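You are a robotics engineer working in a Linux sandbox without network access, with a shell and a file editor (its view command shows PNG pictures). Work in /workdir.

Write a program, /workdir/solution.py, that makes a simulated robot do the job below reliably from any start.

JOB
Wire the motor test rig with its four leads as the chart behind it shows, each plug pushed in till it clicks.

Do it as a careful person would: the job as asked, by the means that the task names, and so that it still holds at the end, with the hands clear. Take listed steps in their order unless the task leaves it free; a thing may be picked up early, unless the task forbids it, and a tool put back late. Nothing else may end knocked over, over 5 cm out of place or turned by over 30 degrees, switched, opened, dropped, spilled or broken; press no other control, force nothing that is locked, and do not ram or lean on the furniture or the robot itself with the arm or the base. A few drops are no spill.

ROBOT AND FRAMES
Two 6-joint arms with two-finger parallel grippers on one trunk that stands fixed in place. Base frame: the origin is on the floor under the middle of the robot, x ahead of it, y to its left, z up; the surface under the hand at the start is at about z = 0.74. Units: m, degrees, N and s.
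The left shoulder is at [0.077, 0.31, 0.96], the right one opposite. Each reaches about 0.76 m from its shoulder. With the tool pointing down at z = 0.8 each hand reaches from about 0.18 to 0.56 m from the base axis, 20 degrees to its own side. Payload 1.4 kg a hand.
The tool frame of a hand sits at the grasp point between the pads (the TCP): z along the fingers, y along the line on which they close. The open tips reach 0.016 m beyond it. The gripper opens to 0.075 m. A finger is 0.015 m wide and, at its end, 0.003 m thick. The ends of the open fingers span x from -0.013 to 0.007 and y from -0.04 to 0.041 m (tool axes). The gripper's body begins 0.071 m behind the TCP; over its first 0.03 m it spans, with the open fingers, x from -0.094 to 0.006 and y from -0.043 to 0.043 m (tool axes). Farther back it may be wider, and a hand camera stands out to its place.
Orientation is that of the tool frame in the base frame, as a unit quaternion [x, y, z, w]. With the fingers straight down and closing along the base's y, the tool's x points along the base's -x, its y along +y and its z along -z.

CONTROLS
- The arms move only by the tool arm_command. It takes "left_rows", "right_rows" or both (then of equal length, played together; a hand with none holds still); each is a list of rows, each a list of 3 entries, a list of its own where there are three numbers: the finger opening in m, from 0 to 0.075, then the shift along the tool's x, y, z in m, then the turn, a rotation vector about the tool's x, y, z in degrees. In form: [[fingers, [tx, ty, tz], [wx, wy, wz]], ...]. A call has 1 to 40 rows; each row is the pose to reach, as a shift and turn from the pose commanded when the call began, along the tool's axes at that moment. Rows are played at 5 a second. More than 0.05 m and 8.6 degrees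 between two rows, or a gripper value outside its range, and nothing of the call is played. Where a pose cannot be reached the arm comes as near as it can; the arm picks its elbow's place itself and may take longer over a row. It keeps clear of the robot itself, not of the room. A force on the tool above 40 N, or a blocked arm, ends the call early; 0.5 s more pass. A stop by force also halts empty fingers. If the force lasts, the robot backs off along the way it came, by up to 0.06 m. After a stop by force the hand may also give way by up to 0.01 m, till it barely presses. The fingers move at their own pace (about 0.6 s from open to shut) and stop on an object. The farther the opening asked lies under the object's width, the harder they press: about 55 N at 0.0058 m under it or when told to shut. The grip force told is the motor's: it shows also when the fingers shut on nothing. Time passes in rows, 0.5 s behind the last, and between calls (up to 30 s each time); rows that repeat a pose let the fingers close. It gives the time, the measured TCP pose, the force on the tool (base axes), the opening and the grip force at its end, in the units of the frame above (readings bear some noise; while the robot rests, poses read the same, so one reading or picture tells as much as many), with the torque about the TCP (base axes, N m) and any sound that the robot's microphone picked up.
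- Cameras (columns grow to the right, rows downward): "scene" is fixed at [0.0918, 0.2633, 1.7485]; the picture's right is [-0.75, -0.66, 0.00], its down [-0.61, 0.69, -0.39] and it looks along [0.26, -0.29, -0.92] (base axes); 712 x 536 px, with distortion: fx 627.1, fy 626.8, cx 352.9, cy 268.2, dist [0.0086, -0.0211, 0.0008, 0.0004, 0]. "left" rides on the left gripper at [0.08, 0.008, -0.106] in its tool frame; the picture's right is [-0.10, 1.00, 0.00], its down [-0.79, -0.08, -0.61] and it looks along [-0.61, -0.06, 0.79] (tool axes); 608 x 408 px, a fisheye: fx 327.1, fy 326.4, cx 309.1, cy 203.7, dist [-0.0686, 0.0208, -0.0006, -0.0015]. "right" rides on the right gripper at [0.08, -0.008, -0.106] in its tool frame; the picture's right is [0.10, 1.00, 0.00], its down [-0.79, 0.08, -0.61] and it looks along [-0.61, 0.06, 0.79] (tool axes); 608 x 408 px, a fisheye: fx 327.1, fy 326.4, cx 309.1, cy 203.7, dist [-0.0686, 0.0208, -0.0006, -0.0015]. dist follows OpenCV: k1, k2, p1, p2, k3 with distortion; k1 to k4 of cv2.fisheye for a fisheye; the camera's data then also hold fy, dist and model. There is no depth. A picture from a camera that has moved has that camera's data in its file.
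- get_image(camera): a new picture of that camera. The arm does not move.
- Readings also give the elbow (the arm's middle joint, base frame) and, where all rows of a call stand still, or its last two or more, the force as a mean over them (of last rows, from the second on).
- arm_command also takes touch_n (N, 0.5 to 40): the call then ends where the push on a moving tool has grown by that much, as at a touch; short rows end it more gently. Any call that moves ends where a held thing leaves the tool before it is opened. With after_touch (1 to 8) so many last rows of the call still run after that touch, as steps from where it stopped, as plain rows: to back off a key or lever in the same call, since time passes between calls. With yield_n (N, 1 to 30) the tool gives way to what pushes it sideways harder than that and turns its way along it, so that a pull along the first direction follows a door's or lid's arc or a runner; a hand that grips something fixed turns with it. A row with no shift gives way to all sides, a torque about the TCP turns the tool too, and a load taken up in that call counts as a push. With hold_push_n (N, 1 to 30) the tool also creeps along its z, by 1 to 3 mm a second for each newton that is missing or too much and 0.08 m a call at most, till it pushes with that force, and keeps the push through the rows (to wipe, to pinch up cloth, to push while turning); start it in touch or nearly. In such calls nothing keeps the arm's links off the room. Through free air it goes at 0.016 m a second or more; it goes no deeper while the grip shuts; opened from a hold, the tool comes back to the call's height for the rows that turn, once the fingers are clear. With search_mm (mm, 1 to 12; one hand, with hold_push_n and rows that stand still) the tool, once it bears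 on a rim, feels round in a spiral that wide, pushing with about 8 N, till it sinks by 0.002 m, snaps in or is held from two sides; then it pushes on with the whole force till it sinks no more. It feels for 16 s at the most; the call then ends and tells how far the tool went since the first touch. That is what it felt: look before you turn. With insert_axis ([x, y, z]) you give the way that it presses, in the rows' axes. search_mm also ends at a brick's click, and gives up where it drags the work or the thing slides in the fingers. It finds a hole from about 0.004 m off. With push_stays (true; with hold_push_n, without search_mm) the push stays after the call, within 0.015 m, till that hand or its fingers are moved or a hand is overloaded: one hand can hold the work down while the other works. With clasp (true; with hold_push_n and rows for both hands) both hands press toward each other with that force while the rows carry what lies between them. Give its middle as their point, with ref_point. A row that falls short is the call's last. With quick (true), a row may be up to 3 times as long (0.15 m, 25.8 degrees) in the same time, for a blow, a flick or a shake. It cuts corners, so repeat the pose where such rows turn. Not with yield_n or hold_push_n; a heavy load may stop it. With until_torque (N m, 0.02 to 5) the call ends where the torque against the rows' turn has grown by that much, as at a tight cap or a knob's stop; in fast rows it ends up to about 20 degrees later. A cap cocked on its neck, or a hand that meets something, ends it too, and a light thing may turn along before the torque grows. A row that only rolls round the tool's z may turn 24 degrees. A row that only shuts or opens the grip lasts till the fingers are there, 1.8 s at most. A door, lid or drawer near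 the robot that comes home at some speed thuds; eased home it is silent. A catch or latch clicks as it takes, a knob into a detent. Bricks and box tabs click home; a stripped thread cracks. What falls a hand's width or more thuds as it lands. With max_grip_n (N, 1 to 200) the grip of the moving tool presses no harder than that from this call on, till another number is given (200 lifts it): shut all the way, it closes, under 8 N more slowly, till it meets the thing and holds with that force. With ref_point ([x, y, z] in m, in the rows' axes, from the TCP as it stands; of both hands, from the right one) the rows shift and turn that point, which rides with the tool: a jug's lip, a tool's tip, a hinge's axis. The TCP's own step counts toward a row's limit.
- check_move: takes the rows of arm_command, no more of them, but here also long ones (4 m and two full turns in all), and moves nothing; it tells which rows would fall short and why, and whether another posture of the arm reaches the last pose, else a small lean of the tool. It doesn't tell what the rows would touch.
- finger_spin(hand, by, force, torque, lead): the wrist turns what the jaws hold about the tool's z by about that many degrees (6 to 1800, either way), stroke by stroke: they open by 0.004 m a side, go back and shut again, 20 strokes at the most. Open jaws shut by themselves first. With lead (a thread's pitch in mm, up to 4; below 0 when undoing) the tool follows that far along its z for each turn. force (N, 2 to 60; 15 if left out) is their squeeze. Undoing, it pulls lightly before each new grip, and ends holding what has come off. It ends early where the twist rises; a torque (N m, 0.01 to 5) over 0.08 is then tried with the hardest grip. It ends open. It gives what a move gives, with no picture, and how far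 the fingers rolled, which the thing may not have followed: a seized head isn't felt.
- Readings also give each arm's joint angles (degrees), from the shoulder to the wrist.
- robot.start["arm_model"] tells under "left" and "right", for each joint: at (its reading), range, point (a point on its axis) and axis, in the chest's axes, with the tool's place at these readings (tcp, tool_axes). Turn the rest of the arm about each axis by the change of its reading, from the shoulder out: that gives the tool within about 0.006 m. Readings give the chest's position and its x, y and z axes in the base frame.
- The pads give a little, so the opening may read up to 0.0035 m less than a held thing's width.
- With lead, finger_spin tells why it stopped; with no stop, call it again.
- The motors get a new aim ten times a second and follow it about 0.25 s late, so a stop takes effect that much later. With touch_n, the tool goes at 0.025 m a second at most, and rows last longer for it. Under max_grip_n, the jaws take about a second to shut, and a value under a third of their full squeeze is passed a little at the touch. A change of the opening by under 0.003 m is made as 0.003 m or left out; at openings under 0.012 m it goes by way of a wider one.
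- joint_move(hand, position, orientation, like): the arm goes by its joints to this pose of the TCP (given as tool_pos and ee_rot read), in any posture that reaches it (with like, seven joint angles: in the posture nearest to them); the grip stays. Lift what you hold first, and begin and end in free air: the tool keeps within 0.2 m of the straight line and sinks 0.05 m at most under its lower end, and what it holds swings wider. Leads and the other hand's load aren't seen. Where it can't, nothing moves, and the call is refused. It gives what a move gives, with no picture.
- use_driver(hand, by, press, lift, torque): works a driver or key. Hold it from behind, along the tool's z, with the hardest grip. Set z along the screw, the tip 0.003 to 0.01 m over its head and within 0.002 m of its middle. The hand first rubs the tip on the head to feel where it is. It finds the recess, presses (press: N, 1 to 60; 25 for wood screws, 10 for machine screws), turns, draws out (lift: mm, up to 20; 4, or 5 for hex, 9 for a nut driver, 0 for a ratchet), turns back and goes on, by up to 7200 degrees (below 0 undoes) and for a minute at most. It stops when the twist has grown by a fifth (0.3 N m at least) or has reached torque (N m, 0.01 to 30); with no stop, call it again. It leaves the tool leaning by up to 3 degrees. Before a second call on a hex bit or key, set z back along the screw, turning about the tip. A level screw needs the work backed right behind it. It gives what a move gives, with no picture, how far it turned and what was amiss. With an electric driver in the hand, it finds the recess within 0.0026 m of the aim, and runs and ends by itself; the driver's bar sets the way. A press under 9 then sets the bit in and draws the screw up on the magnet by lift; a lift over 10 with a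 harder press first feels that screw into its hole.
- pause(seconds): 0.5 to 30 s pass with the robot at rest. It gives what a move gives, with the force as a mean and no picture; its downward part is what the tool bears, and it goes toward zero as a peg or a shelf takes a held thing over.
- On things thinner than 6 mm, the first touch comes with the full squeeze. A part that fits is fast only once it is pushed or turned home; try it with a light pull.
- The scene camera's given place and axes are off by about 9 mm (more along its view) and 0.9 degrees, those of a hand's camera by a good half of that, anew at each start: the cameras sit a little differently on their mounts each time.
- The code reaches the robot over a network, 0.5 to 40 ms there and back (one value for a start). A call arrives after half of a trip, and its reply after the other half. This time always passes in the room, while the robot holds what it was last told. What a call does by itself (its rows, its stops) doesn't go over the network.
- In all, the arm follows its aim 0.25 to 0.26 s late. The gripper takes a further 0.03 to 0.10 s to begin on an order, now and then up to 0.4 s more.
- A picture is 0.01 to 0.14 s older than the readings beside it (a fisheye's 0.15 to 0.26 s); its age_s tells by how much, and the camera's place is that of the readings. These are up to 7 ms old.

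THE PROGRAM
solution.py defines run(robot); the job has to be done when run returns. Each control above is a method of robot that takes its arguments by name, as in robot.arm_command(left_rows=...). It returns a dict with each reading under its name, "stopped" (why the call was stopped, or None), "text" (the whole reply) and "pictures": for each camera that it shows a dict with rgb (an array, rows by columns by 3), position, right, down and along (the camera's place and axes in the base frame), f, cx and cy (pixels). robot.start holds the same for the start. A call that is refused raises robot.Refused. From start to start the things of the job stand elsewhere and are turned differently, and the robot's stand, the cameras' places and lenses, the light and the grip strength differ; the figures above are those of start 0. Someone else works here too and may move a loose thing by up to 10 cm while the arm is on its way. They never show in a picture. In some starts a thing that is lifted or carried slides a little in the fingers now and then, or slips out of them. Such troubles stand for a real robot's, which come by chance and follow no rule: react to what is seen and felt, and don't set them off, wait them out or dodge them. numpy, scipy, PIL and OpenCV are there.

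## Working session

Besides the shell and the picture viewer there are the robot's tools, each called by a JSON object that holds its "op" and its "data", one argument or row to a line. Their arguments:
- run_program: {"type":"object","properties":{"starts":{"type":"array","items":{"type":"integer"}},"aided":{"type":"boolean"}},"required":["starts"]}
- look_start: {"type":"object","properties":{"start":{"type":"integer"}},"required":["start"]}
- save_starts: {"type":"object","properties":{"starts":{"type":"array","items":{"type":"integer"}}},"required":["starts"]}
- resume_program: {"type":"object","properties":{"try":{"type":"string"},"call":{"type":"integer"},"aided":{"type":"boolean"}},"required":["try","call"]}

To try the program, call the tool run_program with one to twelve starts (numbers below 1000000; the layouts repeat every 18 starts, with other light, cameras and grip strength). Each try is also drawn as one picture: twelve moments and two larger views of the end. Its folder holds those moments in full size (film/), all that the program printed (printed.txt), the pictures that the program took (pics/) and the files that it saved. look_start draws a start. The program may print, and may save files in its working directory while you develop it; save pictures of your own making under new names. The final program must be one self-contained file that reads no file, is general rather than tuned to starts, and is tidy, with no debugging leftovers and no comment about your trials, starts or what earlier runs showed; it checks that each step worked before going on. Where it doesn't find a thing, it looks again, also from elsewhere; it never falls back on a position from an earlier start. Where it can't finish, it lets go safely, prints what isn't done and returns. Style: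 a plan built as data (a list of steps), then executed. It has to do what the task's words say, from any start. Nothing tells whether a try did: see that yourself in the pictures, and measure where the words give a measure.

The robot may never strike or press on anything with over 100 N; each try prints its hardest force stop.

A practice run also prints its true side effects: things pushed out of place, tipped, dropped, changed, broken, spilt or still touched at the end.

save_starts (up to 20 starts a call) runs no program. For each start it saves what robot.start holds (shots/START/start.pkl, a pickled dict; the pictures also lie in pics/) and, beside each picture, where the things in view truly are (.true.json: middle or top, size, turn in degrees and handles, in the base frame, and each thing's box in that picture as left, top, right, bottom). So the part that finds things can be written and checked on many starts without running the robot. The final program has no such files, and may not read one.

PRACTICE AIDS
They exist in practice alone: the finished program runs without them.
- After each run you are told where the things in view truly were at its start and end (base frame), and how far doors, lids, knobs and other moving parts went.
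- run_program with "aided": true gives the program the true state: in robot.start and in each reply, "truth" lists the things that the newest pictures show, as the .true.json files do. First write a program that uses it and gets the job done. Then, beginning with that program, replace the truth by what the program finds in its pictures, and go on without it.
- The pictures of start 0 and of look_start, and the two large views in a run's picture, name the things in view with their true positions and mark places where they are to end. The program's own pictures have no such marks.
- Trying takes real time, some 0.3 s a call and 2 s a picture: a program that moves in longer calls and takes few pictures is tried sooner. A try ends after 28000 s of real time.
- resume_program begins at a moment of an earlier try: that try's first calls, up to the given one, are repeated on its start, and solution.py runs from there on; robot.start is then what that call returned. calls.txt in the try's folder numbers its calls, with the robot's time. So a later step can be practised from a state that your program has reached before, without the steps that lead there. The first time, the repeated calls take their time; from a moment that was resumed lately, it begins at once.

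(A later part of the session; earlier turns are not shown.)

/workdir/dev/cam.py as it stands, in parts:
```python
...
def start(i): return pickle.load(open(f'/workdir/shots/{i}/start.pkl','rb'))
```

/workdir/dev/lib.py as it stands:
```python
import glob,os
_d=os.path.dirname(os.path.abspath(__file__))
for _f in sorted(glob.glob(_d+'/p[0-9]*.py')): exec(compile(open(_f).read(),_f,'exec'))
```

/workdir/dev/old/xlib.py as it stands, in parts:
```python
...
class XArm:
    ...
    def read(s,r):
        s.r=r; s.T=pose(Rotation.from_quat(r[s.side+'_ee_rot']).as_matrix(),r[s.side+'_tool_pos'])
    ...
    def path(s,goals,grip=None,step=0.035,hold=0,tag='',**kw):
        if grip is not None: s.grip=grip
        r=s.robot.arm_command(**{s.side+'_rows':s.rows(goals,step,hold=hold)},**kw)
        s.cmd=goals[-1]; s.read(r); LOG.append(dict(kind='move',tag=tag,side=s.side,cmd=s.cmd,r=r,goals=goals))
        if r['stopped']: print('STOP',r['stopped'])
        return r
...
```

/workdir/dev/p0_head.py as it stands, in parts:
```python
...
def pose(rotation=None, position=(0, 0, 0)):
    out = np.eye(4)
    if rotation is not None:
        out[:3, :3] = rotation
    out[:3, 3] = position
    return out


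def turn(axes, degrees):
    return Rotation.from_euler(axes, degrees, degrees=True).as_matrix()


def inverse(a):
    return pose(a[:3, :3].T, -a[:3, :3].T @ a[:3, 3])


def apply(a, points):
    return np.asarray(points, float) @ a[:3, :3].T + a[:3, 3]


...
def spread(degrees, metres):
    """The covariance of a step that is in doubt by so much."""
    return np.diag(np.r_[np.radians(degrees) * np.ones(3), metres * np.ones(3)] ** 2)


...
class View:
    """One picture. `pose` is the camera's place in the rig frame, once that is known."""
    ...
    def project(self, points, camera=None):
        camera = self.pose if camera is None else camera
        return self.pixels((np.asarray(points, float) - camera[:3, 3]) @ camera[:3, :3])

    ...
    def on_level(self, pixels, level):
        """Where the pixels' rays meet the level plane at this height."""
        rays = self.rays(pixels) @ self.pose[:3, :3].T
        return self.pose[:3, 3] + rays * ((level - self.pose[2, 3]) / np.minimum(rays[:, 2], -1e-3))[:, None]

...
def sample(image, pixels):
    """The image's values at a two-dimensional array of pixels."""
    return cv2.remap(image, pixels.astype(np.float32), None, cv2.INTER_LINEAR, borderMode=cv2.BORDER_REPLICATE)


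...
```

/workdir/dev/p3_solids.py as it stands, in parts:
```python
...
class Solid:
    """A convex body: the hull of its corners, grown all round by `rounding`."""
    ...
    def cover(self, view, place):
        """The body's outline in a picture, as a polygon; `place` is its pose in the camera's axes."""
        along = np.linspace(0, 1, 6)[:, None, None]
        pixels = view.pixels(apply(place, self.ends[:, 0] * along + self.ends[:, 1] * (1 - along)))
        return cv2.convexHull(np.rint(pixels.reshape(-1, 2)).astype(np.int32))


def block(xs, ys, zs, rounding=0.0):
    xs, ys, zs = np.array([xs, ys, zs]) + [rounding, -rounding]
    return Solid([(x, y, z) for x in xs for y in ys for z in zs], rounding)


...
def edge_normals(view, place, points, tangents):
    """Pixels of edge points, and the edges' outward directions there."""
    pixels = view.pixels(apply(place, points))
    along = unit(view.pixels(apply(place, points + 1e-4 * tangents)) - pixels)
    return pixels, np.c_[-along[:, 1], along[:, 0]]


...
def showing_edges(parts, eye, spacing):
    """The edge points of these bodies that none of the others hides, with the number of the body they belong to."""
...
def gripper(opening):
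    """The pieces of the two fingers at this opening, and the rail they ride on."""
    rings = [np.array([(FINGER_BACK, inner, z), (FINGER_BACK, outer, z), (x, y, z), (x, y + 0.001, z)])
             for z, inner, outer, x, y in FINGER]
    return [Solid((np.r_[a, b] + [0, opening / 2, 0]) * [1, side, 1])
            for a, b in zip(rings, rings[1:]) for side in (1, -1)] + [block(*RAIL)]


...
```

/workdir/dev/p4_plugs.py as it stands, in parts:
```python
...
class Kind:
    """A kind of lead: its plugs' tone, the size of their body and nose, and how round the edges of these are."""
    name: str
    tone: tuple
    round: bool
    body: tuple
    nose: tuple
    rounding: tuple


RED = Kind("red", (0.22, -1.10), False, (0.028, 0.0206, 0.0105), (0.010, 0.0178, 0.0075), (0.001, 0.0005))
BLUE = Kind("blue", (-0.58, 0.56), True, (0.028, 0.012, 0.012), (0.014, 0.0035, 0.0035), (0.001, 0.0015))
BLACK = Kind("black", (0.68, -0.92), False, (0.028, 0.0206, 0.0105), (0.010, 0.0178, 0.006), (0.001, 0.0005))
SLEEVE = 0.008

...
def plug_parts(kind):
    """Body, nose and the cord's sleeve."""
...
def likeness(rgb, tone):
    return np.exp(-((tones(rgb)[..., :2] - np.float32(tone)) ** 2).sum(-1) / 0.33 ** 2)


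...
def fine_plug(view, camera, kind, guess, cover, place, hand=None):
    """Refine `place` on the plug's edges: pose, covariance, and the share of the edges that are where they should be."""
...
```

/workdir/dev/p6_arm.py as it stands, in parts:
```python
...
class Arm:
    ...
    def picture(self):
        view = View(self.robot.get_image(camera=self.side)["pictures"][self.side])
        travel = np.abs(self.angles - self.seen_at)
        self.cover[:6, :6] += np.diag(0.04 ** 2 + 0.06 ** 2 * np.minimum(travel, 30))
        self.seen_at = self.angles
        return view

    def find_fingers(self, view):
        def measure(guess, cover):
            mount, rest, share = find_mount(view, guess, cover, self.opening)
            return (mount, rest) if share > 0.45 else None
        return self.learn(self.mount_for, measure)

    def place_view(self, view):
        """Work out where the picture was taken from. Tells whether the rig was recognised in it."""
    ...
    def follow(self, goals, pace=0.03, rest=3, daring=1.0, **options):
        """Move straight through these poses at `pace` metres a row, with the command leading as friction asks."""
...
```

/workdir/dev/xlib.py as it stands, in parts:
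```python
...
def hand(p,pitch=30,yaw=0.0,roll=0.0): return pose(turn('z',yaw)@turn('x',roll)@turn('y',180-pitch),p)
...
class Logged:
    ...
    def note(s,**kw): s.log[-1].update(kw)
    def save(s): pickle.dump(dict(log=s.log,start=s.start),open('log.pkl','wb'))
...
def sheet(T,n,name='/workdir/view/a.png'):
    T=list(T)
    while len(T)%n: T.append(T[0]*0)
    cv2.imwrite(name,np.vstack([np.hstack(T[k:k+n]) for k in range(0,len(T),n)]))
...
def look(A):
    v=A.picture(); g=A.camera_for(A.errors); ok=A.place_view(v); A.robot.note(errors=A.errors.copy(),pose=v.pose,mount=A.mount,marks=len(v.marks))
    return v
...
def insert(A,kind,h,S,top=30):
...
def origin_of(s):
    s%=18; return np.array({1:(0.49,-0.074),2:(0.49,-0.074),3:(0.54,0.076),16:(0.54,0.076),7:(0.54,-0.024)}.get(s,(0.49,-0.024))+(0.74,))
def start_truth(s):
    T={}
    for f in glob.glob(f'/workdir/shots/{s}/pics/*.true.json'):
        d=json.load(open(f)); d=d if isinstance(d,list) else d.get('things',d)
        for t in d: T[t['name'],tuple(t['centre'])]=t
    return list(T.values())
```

```bash
cd /workdir/dev; cp p4_plugs.py old/p4_a.py; python - <<'E'
s=open('p4_plugs.py').read()
s=s.replace('''    """A kind of lead: its plugs' tone, the size of their body and nose, and how round the edges of these are."""
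    name: str
    tone: tuple
''','''    """A kind of lead: the tones of its plugs and cord, the size of body and nose, and how round their edges are."""
    name: str
    tone: tuple
    cord_tone: tuple
''')
a=s.index('RED = Kind'); b=s.index('SLEEVE = ')
s=s[:a]+'''RED = Kind("red", (0.21, -1.08), (0.92, -0.09), False, (0.028, 0.021, 0.0108), (0.010, 0.018, 0.0078), (0.001, 0.0007))
BLUE = Kind("blue", (-0.56, 0.53), (-0.42, 0.41), True, (0.028, 0.012, 0.012), (0.014, 0.0035, 0.0035), (0.0005, 0.0015))
BLACK = Kind("black", (0.67, -0.90), None, False, (0.028, 0.021, 0.0108), (0.010, 0.018, 0.006), (0.001, 0.0007))
KINDS = (RED, BLUE, BLACK)
'''+s[b:]
s+='''def silhouette(view, parts, place, grow=0):
    mask = np.zeros(view.grey.shape, np.uint8)
    for part in parts:
        cv2.fillConvexPoly(mask, part.cover(view, inverse(view.pose) @ place), 1)
    return cv2.dilate(mask, np.ones((2 * grow + 1, 2 * grow + 1))) > 0


def cord_likeness(view, kind):
    """How much each pixel looks like this kind's cord; a black one is whatever is dull and much darker than around."""
    if kind.cord_tone:
        return likeness(view.rgb, kind.cord_tone)
    around = cv2.medianBlur(np.clip(view.grey, 0, 255).astype(np.uint8), 25) + 12.0
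    dark = np.clip(2.5 * np.log(around / (view.grey + 12)) - 0.7, 0, 1)
    return (dark * likeness(view.rgb, (0, 0)) ** 0.5).astype(np.float32)


def lying(kind, x, y, heading):
    """The pose of a plug that lies flat on the table with the middle of its body at this place."""
    return pose(turn("z", heading), (x, y, kind.body[2] / 2)) @ pose(None, (kind.body[0] / 2, 0, 0))


def best_lying(view, kind, colour, cord, spots):
    """Of all headings and these pixels for its middle, the one that fits a plug best: score and pose."""
    middle = view.on_level(spots.mean(axis=0), kind.body[2] / 2)[0]
    shifts = (spots - view.project(middle))[:, None]
    tail = np.outer(np.arange(-0.052, -0.037, 0.002), (1, 0, 0))
    best = (0.0, None)
    for heading in range(0, 360, 12):
        place = lying(kind, *middle[:2], heading)
        points, tangents, outline, part = showing_edges(plug_parts(kind), apply(inverse(place), view.pose[:3, 3]), 0.003)
        use = outline & (part <= (0 if kind.round else 1))
        pixels, normals = edge_normals(view, inverse(view.pose) @ place, points[use], tangents[use])
        inner, outer = (sample(colour, pixels + way * 1.8 * normals + shifts) for way in (-1, 1))
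        scores = (inner - 0.6 * outer).mean(1) + 0.25 * sample(cord, view.project(apply(place, tail)) + shifts).mean(1)
        if scores.max() > best[0]:
            found = view.on_level(spots[scores.argmax()], kind.body[2] / 2)[0]
            best = (scores.max(), lying(kind, *found[:2], heading))
    return best


def find_plugs(view, kind, region):
    """The plugs of a kind that lie in this region of a placed picture: score and pose of each, the best first."""
    colour = np.minimum(1.5 * likeness(view.rgb, kind.tone), 1) * region
    cord = cv2.dilate(cord_likeness(view, kind), np.ones((3, 3)))
    found = []
    while len(found) < 6:
        depth = cv2.distanceTransform((colour > 0.5).astype(np.uint8), cv2.DIST_L2, 3)
        _, deepest, _, peak = cv2.minMaxLoc(depth)
        if deepest < 2.8:
            break
        blobs = cv2.connectedComponents((depth > 0.55 * deepest).astype(np.uint8))[1]
        blob = blobs == blobs[peak[::-1]]
        spots = np.argwhere(blob)[:, ::-1].astype(float)
        score, place = best_lying(view, kind, colour, cord, spots[::1 + len(spots) // 500])
        if score > 0.5:
            place = fine_plug(view, view.pose, kind, place, spread((1, 1, 6), (0.003, 0.003, 0.0005)), place)[0]
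            found.append((score, place))
            blob = silhouette(view, plug_parts(kind), place, 1)
        colour[blob] = 0
        colour[peak[::-1]] = 0
    return sorted(found, key=lambda hit: -hit[0])


'''
open('p4_plugs.py','w').write(s)
E
cat > t29.py <<'E'
from xlib import *
V=pickle.load(open('startviews.pkl','rb'))
for s in range(18):
    st=pickle.load(open(f'../shots/{s}/start.pkl','rb')); TT=[t for t in start_truth(s) if 'plug' in t['name']]
    for side in('left','right'):
        v=View(st['pictures'][side]); v.pose,v.free,ok=V[s,side]
        if (s,side)==(10,'right'): continue
        t0=time.time()
        vv,uu=np.mgrid[:v.height,:v.width]; P=v.on_level(np.c_[uu.ravel(),vv.ravel()],0.005).reshape(v.height,v.width,3)
        region=v.free&(P[...,0]<-0.008)&(P[...,0]>-0.32)&(np.abs(P[...,1])<0.305)
        out=[]
        for kind in KINDS:
            for score,p in find_plugs(v,kind,region):
                c=apply(p,[(kind.nose[0]-0.036)/2,0,0])+origin_of(s); t=min(TT,key=lambda t:np.linalg.norm(c-t['centre']))
                dy=(np.degrees(np.arctan2(p[1,0],p[0,0]))-t['yaw']-90+180)%360-180
                bad='!!!' if abs(dy)>8 or np.linalg.norm(c-t['centre'])>0.008 or not t['name'].startswith(kind.name) else ''
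                out.append(f"{kind.name[:3]} {score:.2f} {np.linalg.norm(c-t['centre'])*1000:.0f} {dy:.0f}{bad}")
        print(s,side[0],round(time.time()-t0,1),' | '.join(out))
E
python t29.py
```

```text
0 l 0.8 red 0.78 2 -4 | red 0.75 8 -100!!! | red 0.74 1 -5 | bla 0.82 4 -6 | bla 0.81 4 -8!!!
0 r 1.4 red 1.01 0 1 | red 0.96 1 -2 | red 0.94 1 -1 | red 0.69 5 -3 | blu 0.99 0 1 | blu 0.99 1 1 | bla 0.90 0 -2 | bla 0.89 1 -3
1 l 0.5 red 0.87 6 -12!!! | bla 0.81 2 1 | bla 0.78 2 4
1 r 1.4 red 1.01 1 -2 | red 1.00 1 1 | red 0.77 1 2 | red 0.77 2 -5 | blu 1.13 0 1 | blu 1.04 0 0 | bla 1.05 1 -1 | bla 0.94 1 2
2 l 1.4 red 1.01 0 -0 | red 0.99 1 -3 | red 0.99 1 -2 | red 0.94 0 -5 | blu 0.99 0 -1 | blu 0.90 1 0 | bla 0.98 1 2 | bla 0.92 1 1
2 r 1.3 red 0.99 0 -2 | red 0.98 1 -0 | red 0.97 1 1 | red 0.92 1 0 | blu 0.93 1 -0 | blu 0.91 0 0 | bla 0.91 1 0 | bla 0.89 1 1
3 l 0.5 red 0.93 10 -0!!! | red 0.88 7 -6 | red 0.85 10 4!!!
3 r 1.0 red 1.01 2 3 | red 1.00 1 3 | red 0.96 0 2 | blu 1.02 1 0 | bla 1.07 4 0 | bla 0.95 2 4
4 l 1.4 red 0.92 2 -7 | red 0.91 1 -2 | red 0.75 1 -3 | red 0.70 0 -1 | blu 1.16 1 -0 | blu 1.13 1 1 | bla 0.79 0 2 | bla 0.73 1 1
4 r 1.4 red 0.95 2 -0 | red 0.94 1 1 | red 0.93 1 -0 | red 0.87 0 -1 | blu 1.15 1 1 | blu 0.88 5 2 | bla 0.92 6 -1 | bla 0.92 4 -1
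5 l 1.4 red 0.83 1 0 | red 0.82 1 -4 | red 0.79 0 -0 | red 0.74 1 -8!!! | blu 1.08 1 -0 | blu 1.04 0 1 | bla 0.69 1 2 | bla 0.65 2 1
5 r 1.6 red 0.98 0 1 | red 0.95 1 1 | red 0.92 1 2 | red 0.91 1 2 | blu 1.16 1 1 | blu 1.15 0 0 | blu 0.70 173 145!!! | bla 0.81 1 -2 | bla 0.79 1 -1
6 l 1.4 red 1.10 0 -0 | red 1.05 1 -0 | red 1.02 2 -2 | red 1.02 1 -2 | blu 1.05 1 -0 | blu 0.99 0 -0 | bla 1.04 1 1 | bla 0.96 1 -1
6 r 1.4 red 1.06 1 1 | red 1.03 1 0 | red 0.97 2 -3 | red 0.92 4 -2 | blu 0.83 1 -1 | blu 0.80 1 -1 | bla 0.92 2 2 | bla 0.92 2 2
7 l 0.5 red 1.02 4 1 | bla 0.99 4 -1 | bla 0.94 4 -1
7 r 1.4 red 1.04 0 3 | red 1.03 1 3 | red 0.96 0 -1 | red 0.92 1 0 | blu 1.08 1 -1 | blu 1.06 1 1 | bla 0.98 1 0 | bla 0.97 1 -0
8 l 0.6 red 0.91 2 -2 | red 0.85 1 0 | bla 1.08 1 0 | bla 1.02 1 -1
8 r 1.4 red 0.87 1 0 | red 0.87 1 1 | red 0.85 1 2 | red 0.77 1 1 | blu 0.96 1 1 | blu 0.95 1 -0 | bla 0.73 2 -1 | bla 0.71 1 0
9 l 1.4 red 0.82 1 -2 | red 0.78 1 -4 | red 0.74 5 0 | red 0.73 2 -4 | blu 1.06 1 -1 | blu 1.03 2 1 | bla 0.75 1 2 | bla 0.70 5 -3
9 r 1.4 red 1.05 1 2 | red 1.02 1 1 | red 1.00 1 1 | red 0.99 1 1 | blu 1.15 1 1 | blu 1.14 1 -0 | bla 0.95 2 1 | bla 0.90 2 1
10 l 0.8 red 0.89 2 0 | red 0.82 2 -0 | red 0.74 3 -117!!! | bla 0.93 1 -2 | bla 0.88 1 -1
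11 l 1.3 red 1.01 2 -5 | red 1.01 2 -4 | red 0.97 1 2 | red 0.93 1 1 | blu 1.04 2 1 | blu 0.97 1 1 | bla 0.87 1 2 | bla 0.84 1 2
11 r 1.3 red 0.94 1 0 | red 0.93 1 -2 | red 0.91 0 -0 | red 0.91 1 1 | blu 1.12 1 -0 | blu 1.08 1 -1 | bla 0.88 1 1 | bla 0.87 1 1
12 l 0.6 red 0.76 0 1 | red 0.75 1 0 | bla 0.79 1 -4 | bla 0.77 1 -5
12 r 1.4 red 0.94 1 2 | red 0.90 1 -2 | red 0.84 1 -1 | red 0.80 1 1 | blu 1.21 0 -0 | blu 1.19 0 0 | bla 0.84 1 1 | bla 0.84 1 1
13 l 1.3 red 1.00 1 -2 | red 0.99 0 2 | red 0.98 1 -1 | red 0.95 1 2 | blu 1.10 0 -0 | blu 1.08 0 1 | bla 0.81 0 1 | bla 0.79 1 1
13 r 1.3 red 1.02 1 2 | red 0.97 0 -2 | red 0.97 1 -0 | red 0.92 4 3 | blu 1.07 1 -0 | blu 1.05 0 0 | bla 0.86 1 -0 | bla 0.83 1 -0
14 l 1.1 red 1.02 1 0 | red 0.96 1 -2 | red 0.96 1 0 | red 0.95 1 -0 | blu 1.09 2 0 | bla 0.91 1 3
14 r 1.3 red 1.05 1 -0 | red 1.04 1 1 | red 1.02 1 1 | red 1.01 0 1 | blu 1.18 1 -0 | blu 1.17 1 0 | bla 1.00 2 2 | bla 0.99 1 1
15 l 1.1 red 1.10 1 0 | red 1.07 1 -1 | red 1.05 1 1 | red 1.02 1 0 | blu 1.15 0 1 | bla 1.00 1 1 | bla 0.72 1 1
15 r 1.3 red 1.12 0 -1 | red 1.11 1 -0 | red 1.07 0 -0 | red 1.02 1 0 | blu 1.12 1 -0 | blu 1.07 0 -0 | bla 1.02 1 1 | bla 1.00 1 0
16 l 1.3 red 1.04 1 -3 | red 1.01 1 -3 | red 1.01 1 -0 | red 0.92 1 -2 | blu 1.18 1 -0 | bla 0.91 1 1 | bla 0.65 0 0
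16 r 1.0 red 0.89 2 1 | red 0.89 2 2 | red 0.79 3 1 | blu 1.15 1 0 | bla 0.99 5 -1 | bla 0.99 7 0
17 l 1.4 red 1.03 1 -2 | red 0.96 1 -1 | red 0.95 1 -2 | red 0.94 1 -1 | blu 1.11 1 -0 | blu 1.11 1 -0 | bla 0.90 1 1 | bla 0.79 1 1
17 r 1.4 red 0.91 1 2 | red 0.87 1 1 | red 0.84 4 -2 | red 0.83 1 -4 | blu 1.03 1 -1 | blu 1.02 1 -0 | bla 0.79 1 2 | bla 0.77 1 -0
```

```bash
cd /workdir; cat > solution.py <<'E'
import sys; sys.path.insert(0,'/workdir/dev')
from xlib import *
def run(robot):
    robot=Logged(robot)
    try: work(robot)
    finally: robot.save()
def work(robot):
    R=Arm(robot,'right'); L=Arm(robot,'left')
    R.grip=0.04; R.follow([hand([-0.16,-0.15,0.18],8)],rest=6); v=R.picture(); R.find_fingers(v); R.place_view(v)
    L.grip=0.075; L.follow([hand([-0.16,0.25,0.18],8)],rest=6); v=L.picture(); L.find_fingers(v); L.place_view(v)
    R.follow([hand([-0.10,-0.06,0.06],35)],rest=6); look(R)
    L.follow([hand([-0.19,0.12,0.14],35,-70)],rest=6); look(L); robot.note(other=R.tool)
    R.follow([hand([-0.12,-0.06,0.08],10,-70)],rest=6); look(R); look(L); robot.note(other=R.tool)
E
```

```text
(no output)
```

{"op": "run_program", "data": {
  "starts": [0]
}}

```text
start 0: the program ran to its end; ended at 19 s after 11 calls; force stops 0; side effects: none; picture: runs/015_start0/film.png
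truly, at the start (base frame, m): red lead middle [0.333, 0.035, 0.743]; red lead plug middle [0.436, 0.068, 0.745], turned -87.0 degrees; red lead plug middle [0.438, 0.01, 0.745], turned -87.0 degrees; red lead middle [0.285, -0.237, 0.743]; red lead plug middle [0.392, -0.221, 0.745], turned -97.0 degrees; red lead plug middle [0.385, -0.279, 0.745], turned -97.0 degrees; blue lead middle [0.269, -0.138, 0.743]; blue lead plug middle [0.37, -0.094, 0.746], turned -82.0 degrees; blue lead plug middle [0.379, -0.152, 0.746], turned -82.0 degrees; black lead middle [0.272, 0.209, 0.743]; black lead plug middle [0.38, 0.202, 0.745], turned -110.0 degrees; black lead plug middle [0.361, 0.147, 0.745], turned -109.0 degrees; arm board middle [0.397, -0.425, 0.748], turned -90.0 degrees; orange motor arm middle [0.3, -0.423, 0.771], turned -88.0 degrees; blue motor arm middle [0.365, -0.423, 0.771], turned -89.0 degrees; orange motor arm middle [0.429, -0.423, 0.771], turned -91.0 degrees
truly, at the end (base frame, m): red lead middle [0.333, 0.035, 0.743]; red lead plug middle [0.436, 0.068, 0.745], turned -87.0 degrees; red lead plug middle [0.438, 0.01, 0.745], turned -87.0 degrees; red lead middle [0.285, -0.237, 0.743]; red lead plug middle [0.392, -0.221, 0.745], turned -97.0 degrees; red lead plug middle [0.385, -0.279, 0.745], turned -97.0 degrees; blue lead middle [0.269, -0.138, 0.743]; blue lead plug middle [0.37, -0.094, 0.746], turned -82.0 degrees; blue lead plug middle [0.379, -0.152, 0.746], turned -82.0 degrees; black lead middle [0.272, 0.209, 0.743]; black lead plug middle [0.38, 0.202, 0.745], turned -110.0 degrees; black lead plug middle [0.361, 0.147, 0.745], turned -109.0 degrees; arm board middle [0.397, -0.425, 0.748], turned -90.0 degrees; blue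 motor arm middle [0.365, -0.423, 0.771], turned -89.0 degrees; orange motor arm middle [0.429, -0.423, 0.771], turned -91.0 degrees; orange motor arm middle [0.3, -0.423, 0.771], turned -88.0 degrees
```

```bash
cd /workdir/dev; cat > t30.py <<'E'
from xlib import *
D=pickle.load(open('../runs/015_start0/log.pkl','rb')); T=[]
for e in D['log']:
    if 'other' in e:
        v=View(e['r']['pictures']['left']); v.pose=e['pose']; im=cv2.resize((255*(v.rgb/200).clip(0,1)**0.6).astype(np.uint8),None,fx=2,fy=2,interpolation=cv2.INTER_CUBIC)
        cam=pose(np.array([[0.10,1,0],[-0.79,0.08,-0.61],[-0.61,0.06,0.79]]).T,[0.08,-0.008,-0.106])
        parts=gripper(0.04)+[Solid(apply(cam,block((-0.022,0.022),(-0.022,0.022),(-0.03,0.003)).corners))]
        for p in parts:
            for a,b in p.ends:
                u=v.project(apply(e['other'],np.linspace(a,b,8)))*2+0.5; cv2.polylines(im,[np.rint(u).astype(np.int32)],False,(255,0,255),1)
        T.append(np.ascontiguousarray(im[::-1,::-1,::-1]))
sheet(T,1)
E
python t30.py
```

```text
(no output)
```

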